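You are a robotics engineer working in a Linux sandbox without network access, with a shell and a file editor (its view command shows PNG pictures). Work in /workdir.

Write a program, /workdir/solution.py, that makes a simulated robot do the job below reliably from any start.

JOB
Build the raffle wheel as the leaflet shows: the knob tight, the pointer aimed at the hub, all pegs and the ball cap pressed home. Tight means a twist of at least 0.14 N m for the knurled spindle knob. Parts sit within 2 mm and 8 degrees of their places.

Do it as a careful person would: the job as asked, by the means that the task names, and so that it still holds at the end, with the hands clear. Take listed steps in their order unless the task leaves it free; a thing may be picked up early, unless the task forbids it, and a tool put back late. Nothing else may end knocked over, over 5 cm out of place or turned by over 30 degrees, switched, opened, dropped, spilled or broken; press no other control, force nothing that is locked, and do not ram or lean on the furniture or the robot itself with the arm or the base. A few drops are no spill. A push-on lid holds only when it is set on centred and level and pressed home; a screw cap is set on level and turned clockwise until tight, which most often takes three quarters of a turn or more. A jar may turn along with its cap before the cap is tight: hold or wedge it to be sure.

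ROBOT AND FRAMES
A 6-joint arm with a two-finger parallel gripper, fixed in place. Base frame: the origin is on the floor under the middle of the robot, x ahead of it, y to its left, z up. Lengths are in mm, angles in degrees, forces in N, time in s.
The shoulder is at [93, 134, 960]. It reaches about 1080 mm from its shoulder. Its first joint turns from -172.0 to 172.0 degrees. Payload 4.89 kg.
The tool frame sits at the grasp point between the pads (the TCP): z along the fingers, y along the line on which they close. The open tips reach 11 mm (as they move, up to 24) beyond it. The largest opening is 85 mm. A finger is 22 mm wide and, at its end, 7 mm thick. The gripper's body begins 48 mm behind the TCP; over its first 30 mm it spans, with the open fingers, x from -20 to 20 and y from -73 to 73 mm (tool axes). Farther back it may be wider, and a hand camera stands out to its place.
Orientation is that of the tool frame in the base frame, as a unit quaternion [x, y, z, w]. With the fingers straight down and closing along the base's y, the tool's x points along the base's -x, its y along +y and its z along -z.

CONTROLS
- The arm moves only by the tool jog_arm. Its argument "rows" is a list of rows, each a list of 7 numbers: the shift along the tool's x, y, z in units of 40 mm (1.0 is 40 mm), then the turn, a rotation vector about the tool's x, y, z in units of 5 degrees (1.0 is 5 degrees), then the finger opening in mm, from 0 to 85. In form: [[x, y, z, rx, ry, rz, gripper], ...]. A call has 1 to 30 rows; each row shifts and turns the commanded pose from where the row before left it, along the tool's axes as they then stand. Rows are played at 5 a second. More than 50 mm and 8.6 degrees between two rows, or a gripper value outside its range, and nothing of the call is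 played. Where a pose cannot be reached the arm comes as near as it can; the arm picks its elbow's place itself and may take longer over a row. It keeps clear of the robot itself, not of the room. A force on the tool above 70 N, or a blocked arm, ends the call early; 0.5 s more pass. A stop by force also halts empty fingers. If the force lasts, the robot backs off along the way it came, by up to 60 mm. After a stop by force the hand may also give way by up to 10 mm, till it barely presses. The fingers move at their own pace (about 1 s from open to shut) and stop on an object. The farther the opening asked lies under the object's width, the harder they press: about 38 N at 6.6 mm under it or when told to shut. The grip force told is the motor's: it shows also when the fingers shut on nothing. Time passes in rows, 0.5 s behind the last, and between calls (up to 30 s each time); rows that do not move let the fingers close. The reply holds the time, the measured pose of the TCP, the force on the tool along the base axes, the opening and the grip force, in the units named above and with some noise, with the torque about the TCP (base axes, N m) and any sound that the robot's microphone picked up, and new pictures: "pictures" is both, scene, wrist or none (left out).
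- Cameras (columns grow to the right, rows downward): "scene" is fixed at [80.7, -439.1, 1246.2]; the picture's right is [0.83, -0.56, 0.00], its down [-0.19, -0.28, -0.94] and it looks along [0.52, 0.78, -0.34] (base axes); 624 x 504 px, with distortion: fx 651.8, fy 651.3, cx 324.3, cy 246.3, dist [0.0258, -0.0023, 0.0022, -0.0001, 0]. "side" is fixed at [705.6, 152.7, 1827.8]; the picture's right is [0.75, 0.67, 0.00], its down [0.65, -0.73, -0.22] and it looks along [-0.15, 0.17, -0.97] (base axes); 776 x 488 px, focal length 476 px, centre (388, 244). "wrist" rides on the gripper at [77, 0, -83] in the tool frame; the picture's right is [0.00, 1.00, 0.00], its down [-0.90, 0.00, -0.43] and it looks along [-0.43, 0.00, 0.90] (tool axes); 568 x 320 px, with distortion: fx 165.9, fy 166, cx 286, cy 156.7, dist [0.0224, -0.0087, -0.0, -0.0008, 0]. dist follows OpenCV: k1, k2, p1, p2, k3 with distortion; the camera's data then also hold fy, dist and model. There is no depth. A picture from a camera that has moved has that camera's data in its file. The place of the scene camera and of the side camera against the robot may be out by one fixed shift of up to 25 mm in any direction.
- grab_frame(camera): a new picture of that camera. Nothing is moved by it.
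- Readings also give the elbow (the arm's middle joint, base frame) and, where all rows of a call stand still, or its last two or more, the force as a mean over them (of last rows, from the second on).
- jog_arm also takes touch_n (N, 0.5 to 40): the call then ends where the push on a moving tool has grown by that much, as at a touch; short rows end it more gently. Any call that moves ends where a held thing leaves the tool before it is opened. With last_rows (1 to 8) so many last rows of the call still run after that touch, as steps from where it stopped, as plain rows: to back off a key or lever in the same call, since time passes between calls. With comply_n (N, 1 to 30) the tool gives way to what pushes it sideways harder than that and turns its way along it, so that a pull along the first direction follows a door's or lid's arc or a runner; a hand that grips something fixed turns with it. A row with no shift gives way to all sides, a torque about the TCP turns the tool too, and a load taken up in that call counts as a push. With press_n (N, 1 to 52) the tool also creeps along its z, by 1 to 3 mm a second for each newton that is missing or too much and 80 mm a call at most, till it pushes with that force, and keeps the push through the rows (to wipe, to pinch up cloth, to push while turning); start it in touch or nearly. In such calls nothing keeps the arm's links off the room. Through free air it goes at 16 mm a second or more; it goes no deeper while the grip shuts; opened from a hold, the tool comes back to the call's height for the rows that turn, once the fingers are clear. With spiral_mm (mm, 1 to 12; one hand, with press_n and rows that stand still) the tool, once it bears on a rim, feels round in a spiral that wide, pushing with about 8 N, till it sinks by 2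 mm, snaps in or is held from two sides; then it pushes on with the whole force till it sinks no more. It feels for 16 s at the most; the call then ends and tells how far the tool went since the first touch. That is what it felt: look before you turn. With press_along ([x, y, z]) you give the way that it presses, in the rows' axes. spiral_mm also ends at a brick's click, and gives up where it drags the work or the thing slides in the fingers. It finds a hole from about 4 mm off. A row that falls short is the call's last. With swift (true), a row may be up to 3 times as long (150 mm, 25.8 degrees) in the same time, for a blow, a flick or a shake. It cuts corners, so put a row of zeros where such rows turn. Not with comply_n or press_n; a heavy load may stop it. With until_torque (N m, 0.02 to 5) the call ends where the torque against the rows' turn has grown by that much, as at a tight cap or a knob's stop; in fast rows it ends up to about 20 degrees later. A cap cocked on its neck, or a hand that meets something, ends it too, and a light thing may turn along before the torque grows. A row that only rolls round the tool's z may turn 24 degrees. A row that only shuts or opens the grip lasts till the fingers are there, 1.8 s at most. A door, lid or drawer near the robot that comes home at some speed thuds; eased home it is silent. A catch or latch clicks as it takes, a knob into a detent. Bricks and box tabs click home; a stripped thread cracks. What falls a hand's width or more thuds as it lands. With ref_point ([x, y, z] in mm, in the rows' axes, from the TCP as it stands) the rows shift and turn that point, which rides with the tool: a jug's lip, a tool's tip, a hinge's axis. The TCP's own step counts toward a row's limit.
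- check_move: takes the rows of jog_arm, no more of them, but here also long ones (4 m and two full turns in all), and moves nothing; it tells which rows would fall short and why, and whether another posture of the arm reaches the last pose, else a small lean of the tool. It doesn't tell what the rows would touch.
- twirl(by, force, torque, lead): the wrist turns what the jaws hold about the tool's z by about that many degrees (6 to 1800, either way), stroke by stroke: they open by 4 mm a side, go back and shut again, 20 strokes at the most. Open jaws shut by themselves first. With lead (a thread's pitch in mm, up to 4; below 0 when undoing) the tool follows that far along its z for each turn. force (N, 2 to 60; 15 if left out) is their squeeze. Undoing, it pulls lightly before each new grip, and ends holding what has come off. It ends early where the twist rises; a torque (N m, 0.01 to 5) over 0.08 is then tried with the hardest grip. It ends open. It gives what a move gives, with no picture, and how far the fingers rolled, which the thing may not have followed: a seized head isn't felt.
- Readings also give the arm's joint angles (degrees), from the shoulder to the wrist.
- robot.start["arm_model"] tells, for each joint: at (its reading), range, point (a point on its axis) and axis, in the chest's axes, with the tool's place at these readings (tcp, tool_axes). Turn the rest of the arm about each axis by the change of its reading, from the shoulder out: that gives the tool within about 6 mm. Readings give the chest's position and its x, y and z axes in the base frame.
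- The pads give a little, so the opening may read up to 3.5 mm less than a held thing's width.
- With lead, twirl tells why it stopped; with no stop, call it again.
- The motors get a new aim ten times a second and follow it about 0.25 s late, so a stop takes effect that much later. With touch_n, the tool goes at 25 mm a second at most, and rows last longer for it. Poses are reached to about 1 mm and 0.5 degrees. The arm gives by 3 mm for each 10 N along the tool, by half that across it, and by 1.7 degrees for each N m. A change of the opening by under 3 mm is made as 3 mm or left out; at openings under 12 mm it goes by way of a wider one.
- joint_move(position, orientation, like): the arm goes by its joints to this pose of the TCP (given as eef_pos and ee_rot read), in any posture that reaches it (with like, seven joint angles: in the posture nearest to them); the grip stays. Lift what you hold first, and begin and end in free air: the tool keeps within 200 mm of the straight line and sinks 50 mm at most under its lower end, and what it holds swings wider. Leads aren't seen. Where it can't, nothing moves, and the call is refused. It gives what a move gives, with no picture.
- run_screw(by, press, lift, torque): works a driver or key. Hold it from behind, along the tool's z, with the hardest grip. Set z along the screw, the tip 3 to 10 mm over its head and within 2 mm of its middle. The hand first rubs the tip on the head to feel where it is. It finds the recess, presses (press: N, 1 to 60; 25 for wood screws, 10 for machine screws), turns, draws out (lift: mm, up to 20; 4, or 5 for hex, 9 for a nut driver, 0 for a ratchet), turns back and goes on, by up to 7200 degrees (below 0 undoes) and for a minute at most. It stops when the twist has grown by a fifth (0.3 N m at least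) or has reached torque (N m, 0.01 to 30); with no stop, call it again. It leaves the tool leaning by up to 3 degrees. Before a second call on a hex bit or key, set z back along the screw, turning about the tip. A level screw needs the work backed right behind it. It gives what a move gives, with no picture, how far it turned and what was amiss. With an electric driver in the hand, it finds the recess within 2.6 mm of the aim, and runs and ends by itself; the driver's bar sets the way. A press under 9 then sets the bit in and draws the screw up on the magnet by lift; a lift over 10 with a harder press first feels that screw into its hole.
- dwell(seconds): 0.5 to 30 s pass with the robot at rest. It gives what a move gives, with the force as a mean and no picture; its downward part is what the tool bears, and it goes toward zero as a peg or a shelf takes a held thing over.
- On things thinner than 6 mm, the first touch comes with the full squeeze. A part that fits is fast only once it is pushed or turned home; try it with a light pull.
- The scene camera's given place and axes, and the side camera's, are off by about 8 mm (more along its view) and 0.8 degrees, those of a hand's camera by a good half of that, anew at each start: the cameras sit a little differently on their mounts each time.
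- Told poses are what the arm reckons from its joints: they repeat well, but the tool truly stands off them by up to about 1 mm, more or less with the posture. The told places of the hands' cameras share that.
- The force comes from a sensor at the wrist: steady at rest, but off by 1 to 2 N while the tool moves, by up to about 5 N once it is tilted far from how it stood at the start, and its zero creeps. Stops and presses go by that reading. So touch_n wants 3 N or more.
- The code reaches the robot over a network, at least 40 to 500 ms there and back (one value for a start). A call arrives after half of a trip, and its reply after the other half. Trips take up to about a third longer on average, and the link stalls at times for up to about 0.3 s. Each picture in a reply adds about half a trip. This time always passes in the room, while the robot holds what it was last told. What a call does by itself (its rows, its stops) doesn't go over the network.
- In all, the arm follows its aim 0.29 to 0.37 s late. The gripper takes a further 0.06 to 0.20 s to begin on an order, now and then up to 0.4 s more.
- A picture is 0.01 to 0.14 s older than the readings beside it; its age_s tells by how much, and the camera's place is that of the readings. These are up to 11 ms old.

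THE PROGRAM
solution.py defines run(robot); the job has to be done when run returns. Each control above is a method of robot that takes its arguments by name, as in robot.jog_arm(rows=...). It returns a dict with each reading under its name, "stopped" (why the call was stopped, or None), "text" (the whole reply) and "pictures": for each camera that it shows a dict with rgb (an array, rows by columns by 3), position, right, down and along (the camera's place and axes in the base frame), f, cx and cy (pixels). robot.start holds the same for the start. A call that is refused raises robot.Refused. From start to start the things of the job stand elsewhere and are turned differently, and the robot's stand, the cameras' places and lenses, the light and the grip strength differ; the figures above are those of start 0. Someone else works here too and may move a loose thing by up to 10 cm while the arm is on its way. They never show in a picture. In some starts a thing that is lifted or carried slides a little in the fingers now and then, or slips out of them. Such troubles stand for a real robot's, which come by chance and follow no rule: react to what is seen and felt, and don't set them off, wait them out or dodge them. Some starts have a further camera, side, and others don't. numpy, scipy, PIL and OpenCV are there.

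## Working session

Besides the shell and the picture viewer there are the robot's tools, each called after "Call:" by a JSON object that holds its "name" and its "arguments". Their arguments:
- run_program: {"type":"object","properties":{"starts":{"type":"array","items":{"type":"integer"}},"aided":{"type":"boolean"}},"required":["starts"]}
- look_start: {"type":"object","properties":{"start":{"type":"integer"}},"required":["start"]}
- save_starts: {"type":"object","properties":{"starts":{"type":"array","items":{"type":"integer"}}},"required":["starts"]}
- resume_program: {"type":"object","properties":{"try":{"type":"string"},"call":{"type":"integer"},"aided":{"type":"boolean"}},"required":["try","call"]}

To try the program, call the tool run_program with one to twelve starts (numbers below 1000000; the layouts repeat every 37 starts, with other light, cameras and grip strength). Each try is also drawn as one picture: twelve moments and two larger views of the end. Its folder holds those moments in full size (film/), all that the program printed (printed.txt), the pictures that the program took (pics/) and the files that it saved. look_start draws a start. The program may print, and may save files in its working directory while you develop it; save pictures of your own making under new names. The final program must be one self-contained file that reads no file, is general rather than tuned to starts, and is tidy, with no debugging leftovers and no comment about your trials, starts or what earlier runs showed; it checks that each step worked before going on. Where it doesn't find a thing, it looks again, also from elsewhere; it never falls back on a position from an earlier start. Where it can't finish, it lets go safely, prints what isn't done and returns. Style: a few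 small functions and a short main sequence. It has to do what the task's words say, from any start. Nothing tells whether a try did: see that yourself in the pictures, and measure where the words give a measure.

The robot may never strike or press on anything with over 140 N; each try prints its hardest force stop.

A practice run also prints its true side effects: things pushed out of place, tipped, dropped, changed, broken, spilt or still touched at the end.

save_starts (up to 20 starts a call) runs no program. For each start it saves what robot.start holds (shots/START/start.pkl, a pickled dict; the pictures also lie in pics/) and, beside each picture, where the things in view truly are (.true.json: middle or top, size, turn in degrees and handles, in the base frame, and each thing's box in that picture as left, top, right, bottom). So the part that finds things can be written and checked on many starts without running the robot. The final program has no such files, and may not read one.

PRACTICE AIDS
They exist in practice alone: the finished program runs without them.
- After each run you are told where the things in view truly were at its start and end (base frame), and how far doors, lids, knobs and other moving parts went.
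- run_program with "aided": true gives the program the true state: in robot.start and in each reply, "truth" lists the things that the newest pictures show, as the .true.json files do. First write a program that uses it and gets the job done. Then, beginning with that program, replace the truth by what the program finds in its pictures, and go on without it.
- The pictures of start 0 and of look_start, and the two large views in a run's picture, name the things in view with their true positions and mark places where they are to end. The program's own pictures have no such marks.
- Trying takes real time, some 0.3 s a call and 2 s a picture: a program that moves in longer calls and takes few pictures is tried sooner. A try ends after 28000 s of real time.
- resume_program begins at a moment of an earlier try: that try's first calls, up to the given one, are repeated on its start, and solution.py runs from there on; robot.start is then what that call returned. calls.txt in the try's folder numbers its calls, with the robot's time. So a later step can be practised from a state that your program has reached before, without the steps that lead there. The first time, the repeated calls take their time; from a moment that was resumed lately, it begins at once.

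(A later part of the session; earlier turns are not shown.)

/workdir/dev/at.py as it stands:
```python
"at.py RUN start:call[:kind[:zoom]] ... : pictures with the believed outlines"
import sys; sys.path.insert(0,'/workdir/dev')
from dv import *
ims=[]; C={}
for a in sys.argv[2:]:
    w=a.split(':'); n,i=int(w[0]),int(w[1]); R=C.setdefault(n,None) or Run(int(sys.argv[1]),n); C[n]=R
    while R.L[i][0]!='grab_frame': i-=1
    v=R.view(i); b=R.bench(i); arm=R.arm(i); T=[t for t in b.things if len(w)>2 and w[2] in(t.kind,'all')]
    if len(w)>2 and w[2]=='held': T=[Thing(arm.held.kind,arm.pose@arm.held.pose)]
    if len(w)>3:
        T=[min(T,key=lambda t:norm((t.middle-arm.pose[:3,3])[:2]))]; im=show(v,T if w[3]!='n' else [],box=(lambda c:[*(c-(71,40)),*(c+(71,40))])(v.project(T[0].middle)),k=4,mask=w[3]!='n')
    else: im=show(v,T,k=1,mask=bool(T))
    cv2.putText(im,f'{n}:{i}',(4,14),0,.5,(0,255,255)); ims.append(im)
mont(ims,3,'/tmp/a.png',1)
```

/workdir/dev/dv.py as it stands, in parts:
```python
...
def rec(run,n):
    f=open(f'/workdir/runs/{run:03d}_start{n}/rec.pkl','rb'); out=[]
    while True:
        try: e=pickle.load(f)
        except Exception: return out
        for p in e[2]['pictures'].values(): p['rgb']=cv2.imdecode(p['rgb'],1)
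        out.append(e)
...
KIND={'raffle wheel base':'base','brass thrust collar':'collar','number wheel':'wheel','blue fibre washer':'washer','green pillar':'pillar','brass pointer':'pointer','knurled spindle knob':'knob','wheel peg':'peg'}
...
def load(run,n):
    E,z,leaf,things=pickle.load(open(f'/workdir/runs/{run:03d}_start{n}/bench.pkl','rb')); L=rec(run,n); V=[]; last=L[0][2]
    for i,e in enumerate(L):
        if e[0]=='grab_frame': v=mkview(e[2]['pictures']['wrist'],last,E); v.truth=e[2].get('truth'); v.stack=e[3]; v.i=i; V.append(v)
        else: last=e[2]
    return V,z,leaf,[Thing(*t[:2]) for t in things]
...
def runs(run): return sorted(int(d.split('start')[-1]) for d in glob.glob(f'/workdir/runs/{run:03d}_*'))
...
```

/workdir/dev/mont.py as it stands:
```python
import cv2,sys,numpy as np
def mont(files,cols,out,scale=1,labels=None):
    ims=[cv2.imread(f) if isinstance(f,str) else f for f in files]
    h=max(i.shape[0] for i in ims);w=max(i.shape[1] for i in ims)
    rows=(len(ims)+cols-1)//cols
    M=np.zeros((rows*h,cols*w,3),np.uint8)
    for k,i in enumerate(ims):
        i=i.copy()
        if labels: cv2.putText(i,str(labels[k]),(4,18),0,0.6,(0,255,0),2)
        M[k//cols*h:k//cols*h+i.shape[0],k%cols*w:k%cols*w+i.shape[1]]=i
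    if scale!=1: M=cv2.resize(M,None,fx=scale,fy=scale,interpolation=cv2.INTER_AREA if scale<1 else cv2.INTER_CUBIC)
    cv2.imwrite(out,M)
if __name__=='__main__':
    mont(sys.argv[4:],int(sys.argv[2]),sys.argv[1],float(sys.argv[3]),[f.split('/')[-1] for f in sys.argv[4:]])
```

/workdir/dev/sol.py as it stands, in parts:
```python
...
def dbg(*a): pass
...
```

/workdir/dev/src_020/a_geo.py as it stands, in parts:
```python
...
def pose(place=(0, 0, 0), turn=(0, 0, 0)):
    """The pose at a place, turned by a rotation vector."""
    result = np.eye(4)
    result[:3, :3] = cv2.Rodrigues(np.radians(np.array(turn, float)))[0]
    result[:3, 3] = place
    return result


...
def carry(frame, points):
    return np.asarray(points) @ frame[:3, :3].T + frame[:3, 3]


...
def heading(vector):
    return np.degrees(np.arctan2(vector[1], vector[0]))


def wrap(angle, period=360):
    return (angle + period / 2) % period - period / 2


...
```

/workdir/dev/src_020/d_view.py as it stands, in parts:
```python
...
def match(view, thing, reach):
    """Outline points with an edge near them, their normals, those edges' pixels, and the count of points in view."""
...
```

```bash
cd /workdir; python dev/at.py 20 158:946:held:z 158:948:held:z 158:951:held:z 158:1021:cap:z 158:1026:held:z 158:1019:cap:n 158:1209:cap:n 158:1219:held:n 158:1207:cap:n && echo ok
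```

```text
ok
```

View /tmp/a.png

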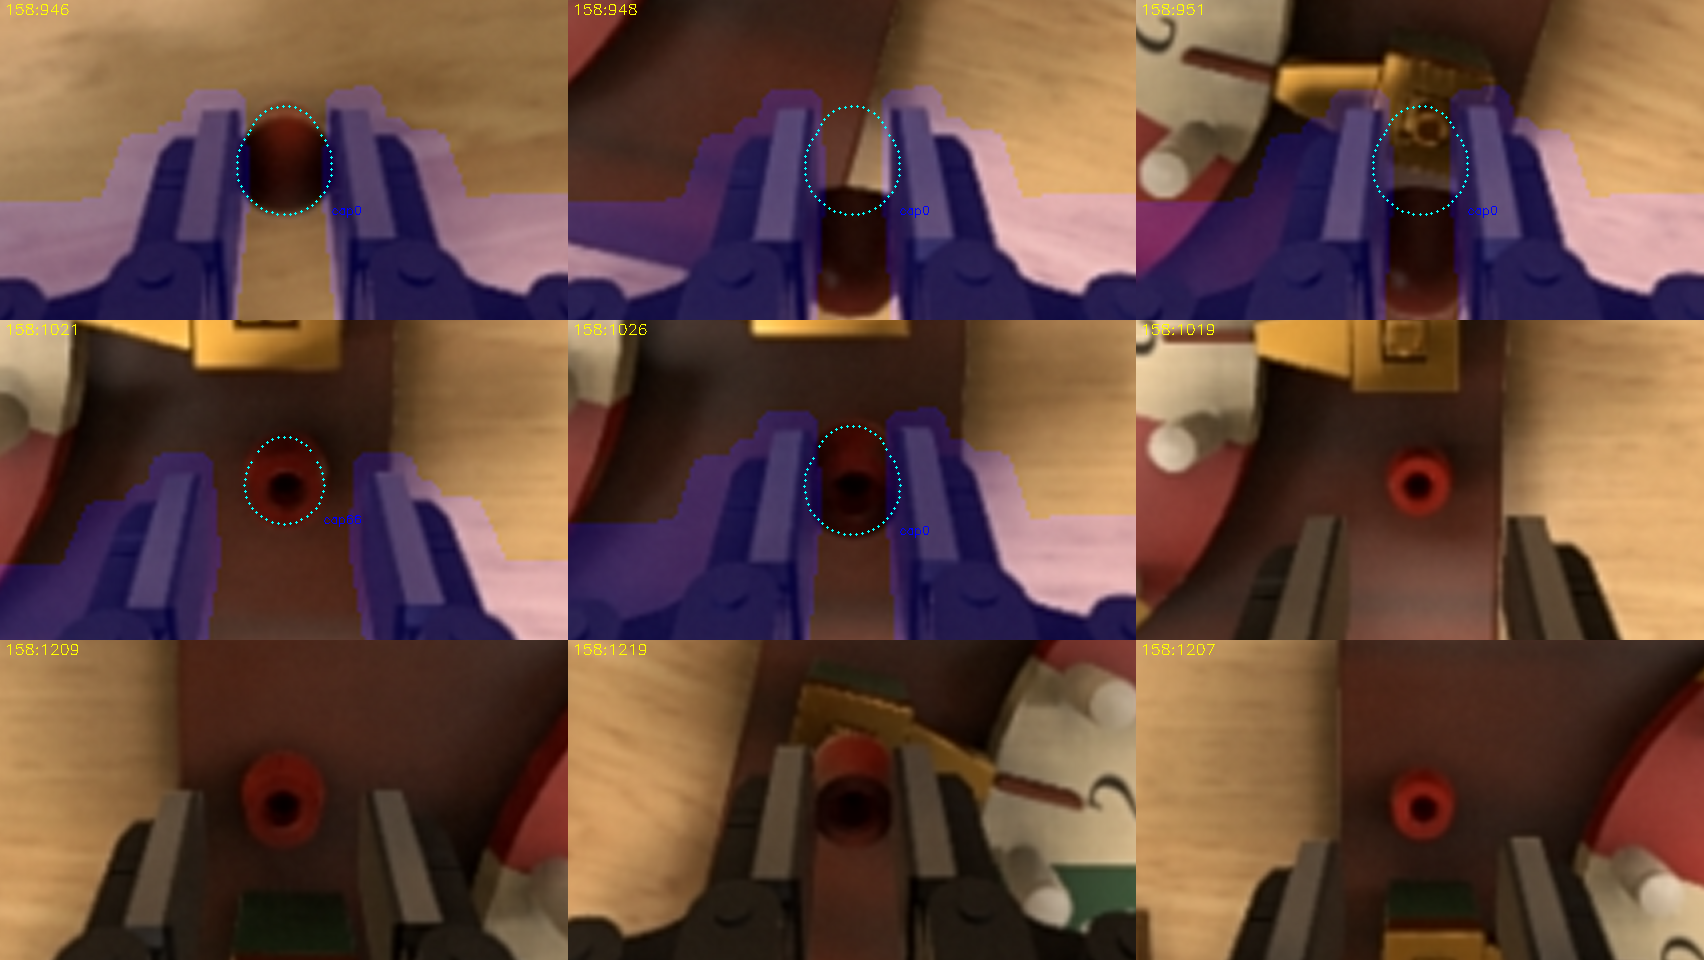

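```bash
cd /workdir; cat > dev/slides.py <<'E'
"slides.py RUN... : true motion of the held part in the tool frame during free moves"
import sys; sys.path.insert(0,'/workdir/dev')
from dv import *
import dv
def lite(run,n):
    f=open(f'/workdir/runs/{run:03d}_start{n}/rec.pkl','rb'); out=[]
    while True:
        try: out.append(pickle.load(f))
        except Exception: return out
if __name__=='__main__':
  for run in map(int,sys.argv[1:]):
    for n in runs(run):
        L=lite(run,n); S={}; f=open(f'/workdir/runs/{run:03d}_start{n}/state.pkl','rb')
        while True:
            try: e=pickle.load(f); S[e[0]]=e[3]
            except Exception: break
        last=None; picks=0
        for i,e in enumerate(L):
            if 'eef_pos' not in e[2]: continue
            h=S.get(i); r=e[2]; picks+='take_hold' in e[3] and 'fingers' in e[3]
            if not h: last=None; continue
            T=pose(r['eef_pos'],Rotation.from_quat(r['ee_rot']).as_rotvec(degrees=True))
            t=min((t for t in r.get('truth') or [] if KIND.get(t['name'],'cap')==h[0]),key=lambda t:norm(np.array(t['centre'])-T[:3,3]),default=None)
            if r['stopped'] and 'left' in r['stopped']: print(run,n,i,h[0],'LEFT',e[3][-4:-2],picks); last=None; continue
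            if t is None or norm(np.array(t['centre'])-T[:3,3])>60: continue
            p=carry(inv(T),t['centre'])
            if last is not None and norm(p-last[0])>2.2 and ('travel' in e[3] or 'pick_up' in e[3]): print(run,n,i,h[0],(p-last[0]).round(1),'world',(T[:3,:3]@(p-last[0])).round(1),'tilt',last[1],t['tilt'],'w',last[2],r['width'],e[3][-4:-2],picks)
            last=p,t['tilt'],r['width']
E
python dev/slides.py 15 18 20 | grep -v "^20 1\(55\|62\|78\|80\) [0-9]* knob"
```

```text
15 107 331 peg [-2.2 -0.2  0.4] world [-0.6 -0.5 -2.1] tilt 6 5 w 11.6 11.6 ['line_up', 'travel'] 7
15 107 434 peg [-2.3 -0.3  0.6] world [-0.8  0.2 -2.3] tilt 11 11 w 11.6 11.6 ['line_up', 'travel'] 8
15 108 101 wheel [ 0.1 -0.4  3.1] world [ 0.3 -0.3 -3.1] tilt 0 0 w 40.0 40.0 ['line_up', 'travel'] 2
15 109 146 wheel [-0.5 -0.4  6.8] world [ 0.6 -0.2 -6.8] tilt 0 0 w 38.9 38.4 ['line_up', 'travel'] 2
15 109 518 peg [-0.5 -0.1  2.5] world [-1.1  0.9 -2.1] tilt 90 1 w 11.5 11.5 ['line_up', 'travel'] 10
15 110 102 wheel [-0.3 -0.5  6.2] world [-0.3 -0.5 -6.2] tilt 0 0 w 38.5 38.5 ['line_up', 'travel'] 2
15 116 112 wheel [ 3.7 -0.5  5.4] world [-0.7  0.4 -6.5] tilt 0 0 w 38.5 38.5 ['line_up', 'travel'] 2
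18 141 167 peg LEFT ['put_down', 'travel'] 5
18 143 189 knob LEFT ['line_up', 'travel'] 4
18 143 670 knob [ 0.3 -0.7  2.5] world [-0.7 -0.3 -2.5] tilt 180 180 w 28.8 28.8 ['line_up', 'travel'] 9
18 143 736 knob [-0.8  0.   2. ] world [ 0.7 -0.7 -2. ] tilt 179 178 w 28.8 28.8 ['line_up', 'travel'] 9
20 155 117 wheel [0.6 0.4 7.2] world [-0.6  0.4 -7.2] tilt 0 0 w 39.9 39.9 ['line_up', 'travel'] 2
20 158 82 collar LEFT ['line_up', 'travel'] 1
20 158 221 wheel LEFT ['line_up', 'travel'] 4
20 158 332 knob LEFT ['line_up', 'travel'] 7
20 158 791 peg [-2.  -0.1  3.8] world [ 0.2 -0.  -4.3] tilt 0 0 w 11.5 11.5 ['line_up', 'travel'] 20
20 158 904 pillar [0.2 0.1 3. ] world [-0.  -0.2 -3. ] tilt 0 0 w 26.0 26.0 ['line_up', 'travel'] 23
20 177 130 collar LEFT ['line_up', 'travel'] 1
```

```bash
cd /workdir; cat > /tmp/t7.py <<'E'
import glob,re,collections,numpy as np
S=collections.defaultdict(list); P=collections.defaultdict(list)
for f in sorted(glob.glob('runs/018_*/dbg.txt')+glob.glob('runs/020_*/dbg.txt')):
    kind=None; last=None
    for l in open(f):
        m=re.match(r'\[(\d+) \d+\] (\w+) \[.*cost',l)
        if m: kind=m[2]
        m=re.match(r'\[(\d+) \d+\]   in hand (\S+) (\S+)',l)
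        if m: S[kind].append((max(float(m[2]),float(m[3])),float(m[2]),f[5:17],m[1]))
        m=re.match(r'\[(\d+) \d+\]    press (\S+) (\S+) (\S+)(.*)',l)
        if m: last=m
        if ' try ' in l and 'True' in l and kind in('peg','cap'): P[kind].append((float(last[4]),float(last[3]),'snap' in last[5],f[5:17],last[1]))
for k,v in S.items(): print(k,len(v),np.percentile([x[0] for x in v],(5,25,50)),np.percentile([x[1] for x in v],(5,25,50)),sorted(v)[:4])
for k,v in P.items(): print(k,len(v),'snapped',sum(x[2] for x in v),sorted(x for x in v if not x[2])[:12])
E
python /tmp/t7.py; for n in 151; do sed -n '/\] collar \[/,/\] wheel \[.*cost/p' runs/020_start$n/dbg.txt | grep -v aimed | cut -c1-120 | head -64; done
```

```text
collar 89 [0.708 0.76  0.83 ] [0.478 0.64  0.7  ] [(0.61, 0.56, '018_start146', '87'), (0.68, 0.33, '018_start121', '104'), (0.68, 0.49, '020_start151', '120'), (0.69, 0.58, '018_start146', '84')]
wheel 61 [0.67 0.77 0.84] [0.62 0.69 0.79] [(0.61, 0.61, '020_start151', '201'), (0.62, 0.62, '020_start151', '204'), (0.63, 0.32, '020_start151', '199'), (0.67, 0.62, '018_start121', '130')]
washer 121 [0.65 0.72 0.74] [0.44 0.53 0.6 ] [(0.6, 0.52, '018_start121', '150'), (0.61, 0.53, '018_start121', '161'), (0.62, 0.19, '018_start140', '135'), (0.62, 0.57, '018_start121', '156')]
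knob 191 [0.505 0.71  0.76 ] [0.205 0.445 0.64 ] [(0.18, 0.17, '020_start124', '192'), (0.26, 0.19, '020_start124', '269'), (0.27, 0.2, '020_start124', '264'), (0.36, 0.34, '020_start124', '220')]
peg 1019 [0.22 0.29 0.37] [0.06 0.15 0.23] [(0.09, 0.04, '018_start124', '250'), (0.11, 0.09, '020_start151', '372'), (0.11, 0.1, '018_start123', '283'), (0.12, 0.11, '020_start151', '330')]
pillar 43 [0.764 0.855 0.89 ] [0.501 0.65  0.75 ] [(0.71, 0.58, '018_start122', '701'), (0.73, 0.62, '018_start122', '704'), (0.76, 0.68, '018_start122', '699'), (0.8, 0.5, '020_start151', '987')]
pointer 71 [0.695 0.765 0.79 ] [0.61  0.695 0.74 ] [(0.6, 0.6, '020_start151', '1011'), (0.63, 0.61, '020_start151', '1009'), (0.64, 0.64, '018_start140', '1012'), (0.67, 0.66, '020_start151', '1014')]
cap 184 [0.28 0.34 0.41] [0.     0.2175 0.3   ] [(0.13, 0.02, '020_start158', '948'), (0.16, 0.13, '020_start158', '951'), (0.28, 0.24, '020_start158', '1454'), (0.28, 0.25, '020_start158', '1480')]
peg 176 snapped 162 [(0.1, -5.6, False, '018_start123', '503'), (2.3, -5.28, False, '018_start140', '425'), (2.6, -5.93, False, '018_start121', '255'), (3.4, -6.16, False, '018_start140', '321'), (4.5, -5.12, False, '018_start118', '311'), (5.0, -6.22, False, '018_start118', '234'), (5.8, -6.37, False, '018_start125', '235'), (7.5, -6.07, False, '018_start125', '275'), (9.0, -6.7, False, '018_start123', '438'), (9.5, -5.05, False, '018_start141', '563'), (10.0, -6.25, False, '018_start121', '563'), (10.6, -5.86, False, '018_start118', '376')]
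cap 9 snapped 8 [(3.5, -1.77, False, '020_start158', '960')]
[97 224] collar [ 453.92 -300.68  756.42] False cost 12.25
[99 230]   refresh collar 0.75 [ 2.24 -0.11 -0.  ] [0. 0. 0.]
[101 232]   refresh collar 0.7 [-0.05 -0.22 -0.27] [ 0.  0. -0.]
[103 238]   touched -0.91 -0.27
[103 238]   refresh collar 0.75 [ 0.34 -0.23 -0.  ] [0. 0. 0.]
[104 240]   grip 31.5 [-0.3, 0.9, 5.5] [-0.46  0.23 -1.03]
[106 242]   in hand 0.47 0.74 1.0 [0.52 0.   0.59] 1.75
[108 248]   in hand 0.53 0.72 0.87 [-0.05  0.    1.19] 1.75
[108 248]   pin 0.6 [-0.08  0.32 -0.  ] base 0.6 [-1.62  1.18 -0.  ]
[111 252]   in hand 0.66 0.74 0.69 [0.23 0.   0.6 ] -0.25
[115 260]    slide 5 45.66 [-0.2, -1.7, -1.2]
[116 265]    slide 9 4.05 [-3.1, -4.6, 1.4]
[116 265]    try 0.37 -0.68 False [ 0.28 -0.57  4.05] [-3.1, -4.6, 1.4]
[118 269]   in hand 0.64 0.74 0.56 [0.02 0.   0.72] -0.5
[120 273]   in hand 0.49 0.68 0.93 [0.35 0.   0.74] 1.3
[120 273]   pin 0.61 [ 0.02  1.25 -0.  ] base 0.61 [-0.98  1.99 -0.  ]
[123 280]   in hand 0.68 0.73 0.5 [0.04 0.   0.61] -0.27
[127 288]    slide 5 45.36 [-0.3, -0.8, -1.0]
[128 293]    slide 9 3.64 [1.0, -5.0, 1.4]
[128 293]    try -0.14 0.57 False [-0.05 -1.43  3.65] [1.0, -5.0, 1.4]
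[130 296]   in hand 0.64 0.74 0.66 [0.29 0.   0.48] -0.09
[132 300]   in hand 0.55 0.75 0.88 [0.1  0.   1.01] 1.22
[132 300]   pin 0.64 [-0.04  0.23 -0.  ] base 0.64 [-1.36  1.13 -0.  ]
[135 305]   in hand 0.67 0.76 0.63 [0.07 0.   0.74] -0.2
[139 315]    slide 5 35.16 [0.4, -0.2, -0.9]
[140 318]    slide 9 14.85 [3.2, -2.7, -1.8]
[140 318]    try -0.92 -0.44 False [-0.09 -1.03 14.85] [3.2, -2.7, -1.8]
[142 321]   in hand 0.63 0.73 0.47 [-0.04  0.    0.69] -0.69
[144 325]   in hand 0.55 0.77 0.87 [0.07 0.   1.04] 1.26
[144 325]   pin 0.62 [ 0.04  1.3  -0.  ] base 0.62 [-1.72  2.29 -0.  ]
[147 330]   in hand 0.7 0.76 0.44 [-0.01  0.    0.61] 0.12
[151 338]    slide 5 45.36 [-0.2, -1.5, -0.8]
[152 343]    slide 9 3.35 [-1.1, -3.9, 0.6]
[152 343]    try 0.39 0.4 False [ 0.05 -0.99  3.35] [-1.1, -3.9, 0.6]
[154 347]   in hand 0.65 0.74 0.51 [0.26 0.   0.32] 0.08
[156 350]   in hand 0.55 0.7 0.88 [0.06 0.   1.07] 1.06
[156 350]   pin 0.6 [-0.09 -0.11 -0.  ] base 0.6 [-1.56  0.74 -0.  ]
[159 355]   in hand 0.68 0.75 0.44 [0.07 0.   0.48] -0.08
[163 363]    slide 5 45.36 [0.2, -1.7, -1.3]
[164 368]    slide 9 4.95 [0.6, -5.9, 1.7]
[164 368]    try 0.4 -0.74 False [ 0.26 -0.65  4.95] [0.6, -5.9, 1.7]
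[166 372]   in hand 0.7 0.76 0.33 [0.02 0.   0.41] -0.04
[168 376]   in hand 0.55 0.77 0.76 [-0.06  0.    1.07] 1.06
[168 376]   pin 0.62 [ 0.21  1.38 -0.  ] base 0.63 [-1.12  2.2  -0.  ]
[171 380]   in hand 0.68 0.76 0.48 [0.11 0.   0.49] -0.17
[175 389]    slide 5 45.36 [0.5, -2.1, -1.3]
[176 393]    slide 9 4.25 [-1.1, -4.8, 2.2]
[176 393]    try -0.58 -0.17 False [ 0.04 -0.91  4.25] [-1.1, -4.8, 2.2]
[178 397]   in hand 0.69 0.73 0.44 [0.07 0.   0.51] -0.73
[180 401]   in hand 0.63 0.76 0.47 [-0.37  0.    1.1 ] 0.55
[180 401]   pin 0.62 [-0.05  0.84 -0.  ] base 0.62 [-1.61  1.73 -0.  ]
[183 406]   in hand 0.74 0.78 0.37 [-0.04  0.    0.55] -0.48
[187 417]    slide 5 1.65 [0.6, -0.5, -0.2]
[187 417]    try 1.34 0.27 True [ 0.23 -0.18  1.65] [0.6, -0.5, -0.2]
[190 421]   confirm 0.67 0.76 0.76 [-0.23 -0.66 -0.  ] -2.34
[190 421] wheel [ 900.72 -418.29  767.42] False cost 61.35
```

```bash
cd /workdir; cat > dev/hits.py <<'E'
"hits.py RUN [starts]: offsets tried for each peg/cap (hand axes); * = went in"
import sys,glob,re
for f in sorted(glob.glob(f'/workdir/runs/{int(sys.argv[1]):03d}_*/dbg.txt')):
    n=f.split('start')[-1].split('/')[0]
    if sys.argv[2:] and n not in sys.argv[2:]: continue
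    out=[]; kind=None
    for l in open(f):
        m=re.match(r'\[(\d+) \d+\] (\w+) \[.*\] (\w+) cost',l)
        if m: kind=m[2]; head=f"\n  {m[1]} {kind}{'L' if m[3]=='True' else ''}"
        m=re.match(r'\[(\d+) \d+\]    try (\S+) (\S+) (\w+) \[\s*\S+\s+\S+\s+([-\d.]+)',l)
        if m and kind in('peg','cap'): out.append(f"{head} ({float(m[2]):.1f},{float(m[3]):.1f}){'*' if m[4]=='True' else '%.0f'%float(m[5])}"); head=''
    print(n,''.join(out))
E
python dev/hits.py 20 151 177 180 158
```

```text
151 
  316 pegL (-0.3,-0.0)*
  358 pegL (-0.3,-0.9)*
  388 pegL (0.0,0.3)3 (-0.3,-0.6)*
  434 peg (0.6,-0.1)5 (-0.8,0.3)5 (-0.0,-0.4)5 (1.2,0.3)4 (-1.1,-0.4)5 (-0.0,0.8)5 (1.8,-1.3)4 (0.3,-0.9)4 (-2.2,0.3)4 (1.0,1.6)4
  661 peg (0.3,0.2)*
  691 peg (0.7,-0.8)*
  721 peg (0.4,-0.5)*
  752 peg (-0.1,-0.5)*
  781 peg (0.5,0.2)*
  810 peg (-0.1,-0.5)4 (0.9,-0.3)*
  856 peg (0.3,1.1)*
  885 peg (1.0,-0.1)4 (-0.4,0.2)*
  931 peg (1.0,0.9)5 (-1.0,-0.3)*
  1021 cap (0.2,-0.5)8 (-0.1,-0.7)*
158 
  415 pegL (-0.1,-0.1)5 (1.1,0.5)5 (-1.5,0.2)5 (-0.2,-0.9)*
  488 pegL (-0.8,-0.7)*
  517 pegL (-0.4,0.3)*
  557 pegL (-0.7,-0.8)3 (0.8,0.4)*
  601 pegL (0.8,0.3)4 (-0.6,-0.2)*
  647 peg (0.7,0.2)*
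  676 peg (-0.3,0.8)*
  705 peg (0.4,0.0)*
  734 peg (-0.2,-0.2)*
  762 peg (0.5,0.0)5 (-0.1,-0.4)*
  807 peg (-0.2,0.3)5 (-0.3,-0.6)*
  850 peg (-0.1,-0.3)*
  937 cap (0.2,-0.2)*
  1017 cap (0.6,-0.3)9 (-1.0,0.4)9 (-0.2,-0.9)9 (0.7,-0.1)9 (0.4,1.5)9 (-0.9,-0.1)9 (1.8,-0.3)10 (-1.1,1.0)10 (-1.5,-0.6)10 (1.3,1.5)10
  1205 cap (-0.8,-1.8)12 (0.8,-0.6)12 (-0.3,0.2)12 (0.7,0.6)12 (-0.5,-0.0)12 (1.8,-0.4)12 (-1.6,-0.3)11 (-0.3,1.4)12 (0.2,-1.1)12 (1.7,0.2)12
  1393 cap (0.0,-0.2)9 (1.5,0.5)9 (-0.2,0.2)9 (-1.4,-0.4)10 (1.5,-0.5)9 (-0.0,-1.1)10 (1.1,1.4)10 (-1.6,1.5)10 (0.4,1.2)10 (-1.2,0.7)10
  1580 cap (-0.6,-0.2)9 (-0.1,-0.2)9 (0.7,0.2)9 (1.2,-0.4)9 (-1.0,0.6)9 (0.7,-1.6)9 (0.4,0.6)9 (-1.1,-0.2)9 (1.6,0.2)9 (-0.6,-1.5)10
  1768 cap (0.8,-0.5)12 (-0.6,0.5)12 (-0.8,-1.2)12 (0.5,0.4)12 (-1.6,-0.5)12 (1.6,-0.5)12 (-0.4,-0.3)12 (1.4,1.1)11 (-1.4,1.0)12 (-0.0,-0.6)12
177 
  311 pegL (-0.2,0.1)3 (0.7,-0.6)3 (-0.2,-0.2)2 (1.0,0.5)3 (-1.5,0.1)*
  404 pegL (0.7,0.0)*
  433 pegL (-1.1,-0.3)3 (-0.4,-0.1)1 (-1.5,0.1)3 (-0.2,0.1)*
  513 pegL (-0.6,-0.0)4 (-0.0,0.3)4 (-2.6,1.2)5 (-0.7,-0.5)*
  588 peg (0.0,0.3)5 (-0.3,0.4)4 (0.8,-0.4)4 (-1.0,-1.2)*
  664 peg (-0.1,-0.4)*
  693 peg (0.2,-0.2)5 (-0.9,-0.5)6 (0.3,-1.2)6 (-1.3,-1.0)6 (-1.0,0.8)6 (1.2,-0.3)*
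  798 peg (0.1,-0.6)*
  827 peg (0.1,0.0)4 (1.0,-0.9)3 (-0.8,-1.7)5 (-1.4,-0.7)4 (1.3,0.7)2 (0.7,-0.8)*
  936 peg (-0.0,-0.9)5 (1.2,-0.6)*
  1020 pegL (0.5,-0.2)3 (-1.0,-0.2)*
180 
  506 pegL (0.1,-0.4)*
  536 pegL (-0.9,0.2)*
  566 peg (0.4,0.9)5 (-0.9,-0.0)5 (-0.3,-0.5)*
  627 peg (-0.2,-0.0)*
  657 peg (0.2,-0.5)4 (-0.7,1.1)5 (-0.3,-0.4)5 (-1.2,0.3)4 (1.4,0.6)*
  750 peg (0.4,-0.2)*
  780 peg (0.2,0.0)*
  810 peg (0.6,0.2)*
  839 peg (0.4,0.3)*
  869 peg (0.5,0.9)*
```

```bash
cd /workdir; cat > /tmp/t8.py <<'E'
import sys; sys.path.insert(0,'/workdir/dev')
from slides import *
for n,a,b in ((151,440,620),(177,693,800),(177,827,935)):
    L=lite(20,n); print('==',n)
    for i in range(a,b):
        e=L[i]
        if 'press' in L[i+1][3] and 'press' not in e[3] or 'press' in e[3] and 'press' not in L[i+1][3]:
            r=e[2]; W=[t for t in r['truth'] if t['name']=='number wheel'][0]
            p=min((t for t in r['truth'] if t['name']=='wheel peg'),key=lambda t:norm(np.array(t['centre'])-r['eef_pos']))
            d=np.array(p['centre'])-W['centre']; print(i,'wheel',W['centre'],W['yaw'],W['tilt'],'peg r %.1f ang %.1f z'%(norm(d[:2]),wrap(heading(d)-W['yaw']-15,30)),p['centre'][2],p['tilt'],r['force'])
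E
python /tmp/t8.py; python dev/at.py 20 151:443:held:z 151:445:wheel 151:448:wheel 177:707:wheel 177:841:wheel 124:320:wheel && echo ok
```

```text
== 151
451 wheel [625.0, -485.0, 797.0] -178.0 0 peg r 98.4 ang 0.1 z 801.0 1 [1.8, 1.6, 1.6]
457 wheel [625.0, -485.0, 797.0] -178.0 2 peg r 97.7 ang 0.5 z 803.0 2 [1.3, 1.7, 10.4]
467 wheel [626.0, -485.0, 797.0] -178.0 0 peg r 97.7 ang 0.5 z 801.0 0 [1.5, 1.1, 1.5]
473 wheel [625.0, -485.0, 797.0] -177.0 2 peg r 98.4 ang -0.1 z 803.0 2 [-0.2, 1.7, 11.9]
483 wheel [626.0, -485.0, 797.0] -178.0 0 peg r 97.7 ang 0.5 z 801.0 0 [1.9, 0.8, 1.6]
489 wheel [625.0, -485.0, 797.0] -177.0 2 peg r 98.4 ang -0.1 z 803.0 2 [0.3, 2.0, 12.7]
499 wheel [626.0, -485.0, 797.0] -178.0 0 peg r 97.7 ang 0.5 z 801.0 0 [1.6, 1.9, 1.8]
505 wheel [625.0, -485.0, 797.0] -177.0 2 peg r 98.4 ang -0.1 z 803.0 2 [2.5, 1.8, 10.1]
515 wheel [626.0, -485.0, 797.0] -178.0 0 peg r 98.4 ang 0.1 z 801.0 0 [1.8, 1.4, 1.5]
521 wheel [625.0, -485.0, 797.0] -178.0 2 peg r 98.4 ang 0.9 z 803.0 2 [0.5, 1.5, 10.3]
531 wheel [626.0, -485.0, 797.0] -178.0 0 peg r 97.7 ang 0.5 z 801.0 0 [1.4, 1.7, 1.2]
536 wheel [626.0, -485.0, 797.0] -178.0 2 peg r 97.7 ang 0.5 z 803.0 2 [0.5, 1.5, 9.4]
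546 wheel [626.0, -485.0, 797.0] -178.0 0 peg r 97.7 ang 0.5 z 801.0 0 [1.2, 0.9, 1.7]
552 wheel [625.0, -485.0, 797.0] -177.0 2 peg r 98.4 ang -0.1 z 803.0 2 [0.2, 0.8, 10.3]
562 wheel [626.0, -485.0, 797.0] -178.0 0 peg r 97.7 ang 0.5 z 801.0 0 [1.4, 0.3, 1.3]
568 wheel [626.0, -485.0, 797.0] -177.0 2 peg r 97.7 ang -0.5 z 803.0 2 [2.4, 2.6, 10.1]
578 wheel [626.0, -485.0, 797.0] -177.0 0 peg r 97.7 ang 0.3 z 801.0 0 [1.6, 1.1, 1.2]
584 wheel [625.0, -485.0, 797.0] -177.0 2 peg r 98.4 ang -0.1 z 803.0 2 [0.8, 0.5, 9.4]
594 wheel [626.0, -485.0, 797.0] -177.0 0 peg r 97.7 ang -0.5 z 801.0 0 [1.6, 1.4, 1.2]
600 wheel [626.0, -485.0, 797.0] -177.0 2 peg r 97.7 ang -0.5 z 803.0 2 [-0.6, 1.6, 11.7]
== 177
710 wheel [475.0, 432.0, 797.0] -120.0 0 peg r 99.2 ang 0.4 z 813.0 0 [2.7, -0.2, -1.4]
716 wheel [475.0, 432.0, 797.0] -120.0 2 peg r 98.2 ang 0.3 z 805.0 0 [1.7, -3.6, 8.3]
726 wheel [475.0, 432.0, 797.0] -120.0 0 peg r 99.0 ang 1.0 z 811.0 0 [2.9, -0.2, -1.2]
731 wheel [475.0, 432.0, 797.0] -120.0 2 peg r 99.0 ang 1.0 z 807.0 0 [2.2, -0.5, 7.3]
741 wheel [475.0, 432.0, 797.0] -120.0 0 peg r 97.0 ang 0.7 z 812.0 0 [3.0, -0.5, -2.3]
746 wheel [475.0, 432.0, 797.0] -120.0 2 peg r 97.3 ang 0.1 z 807.0 0 [2.4, -1.0, 7.1]
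756 wheel [475.0, 432.0, 797.0] -120.0 0 peg r 99.2 ang 0.4 z 811.0 0 [3.6, -0.2, -2.2]
761 wheel [475.0, 432.0, 797.0] -121.0 2 peg r 99.2 ang 1.4 z 807.0 0 [2.4, -2.4, 7.4]
771 wheel [475.0, 432.0, 797.0] -120.0 0 peg r 99.5 ang -0.2 z 811.0 0 [3.3, -0.4, -1.5]
776 wheel [475.0, 432.0, 797.0] -121.0 2 peg r 99.7 ang 0.3 z 806.0 0 [2.0, -0.9, 7.0]
786 wheel [475.0, 432.0, 797.0] -120.0 0 peg r 97.5 ang -0.5 z 812.0 0 [3.4, 0.3, -1.0]
796 wheel [475.0, 432.0, 797.0] -121.0 2 peg r 97.8 ang -0.0 z 798.0 0 [2.9, 0.6, 8.4]
== 177
844 wheel [475.0, 432.0, 797.0] -121.0 0 peg r 97.8 ang -0.0 z 812.0 1 [2.6, -0.5, -1.6]
850 wheel [475.0, 432.0, 797.0] -122.0 2 peg r 97.8 ang 1.0 z 806.0 0 [0.7, 0.2, 8.4]
860 wheel [475.0, 432.0, 797.0] -122.0 0 peg r 97.4 ang -0.3 z 811.0 1 [3.5, 0.6, -1.5]
867 wheel [475.0, 432.0, 797.0] -122.0 2 peg r 98.1 ang 0.4 z 804.0 0 [2.4, 1.0, 7.1]
877 wheel [475.0, 432.0, 797.0] -122.0 0 peg r 95.9 ang 0.6 z 812.0 0 [3.0, 0.4, -1.7]
882 wheel [475.0, 432.0, 797.0] -122.0 2 peg r 95.9 ang 0.6 z 807.0 0 [0.7, 0.4, 7.8]
892 wheel [475.0, 432.0, 797.0] -122.0 0 peg r 96.6 ang 1.4 z 812.0 0 [1.8, -0.1, -1.6]
898 wheel [475.0, 432.0, 797.0] -121.0 2 peg r 97.8 ang -0.0 z 806.0 0 [4.3, -0.1, 7.1]
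908 wheel [475.0, 432.0, 797.0] -121.0 0 peg r 99.0 ang -0.4 z 813.0 1 [2.8, -0.4, -1.2]
914 wheel [475.0, 432.0, 797.0] -121.0 2 peg r 97.8 ang -0.0 z 804.0 0 [1.6, 0.2, 7.0]
924 wheel [475.0, 432.0, 797.0] -121.0 0 peg r 96.8 ang -0.2 z 812.0 0 [2.2, 0.1, -1.6]
934 wheel [475.0, 432.0, 797.0] -121.0 2 peg r 97.5 ang 0.5 z 798.0 0 [2.1, -1.0, 14.6]
ok
```

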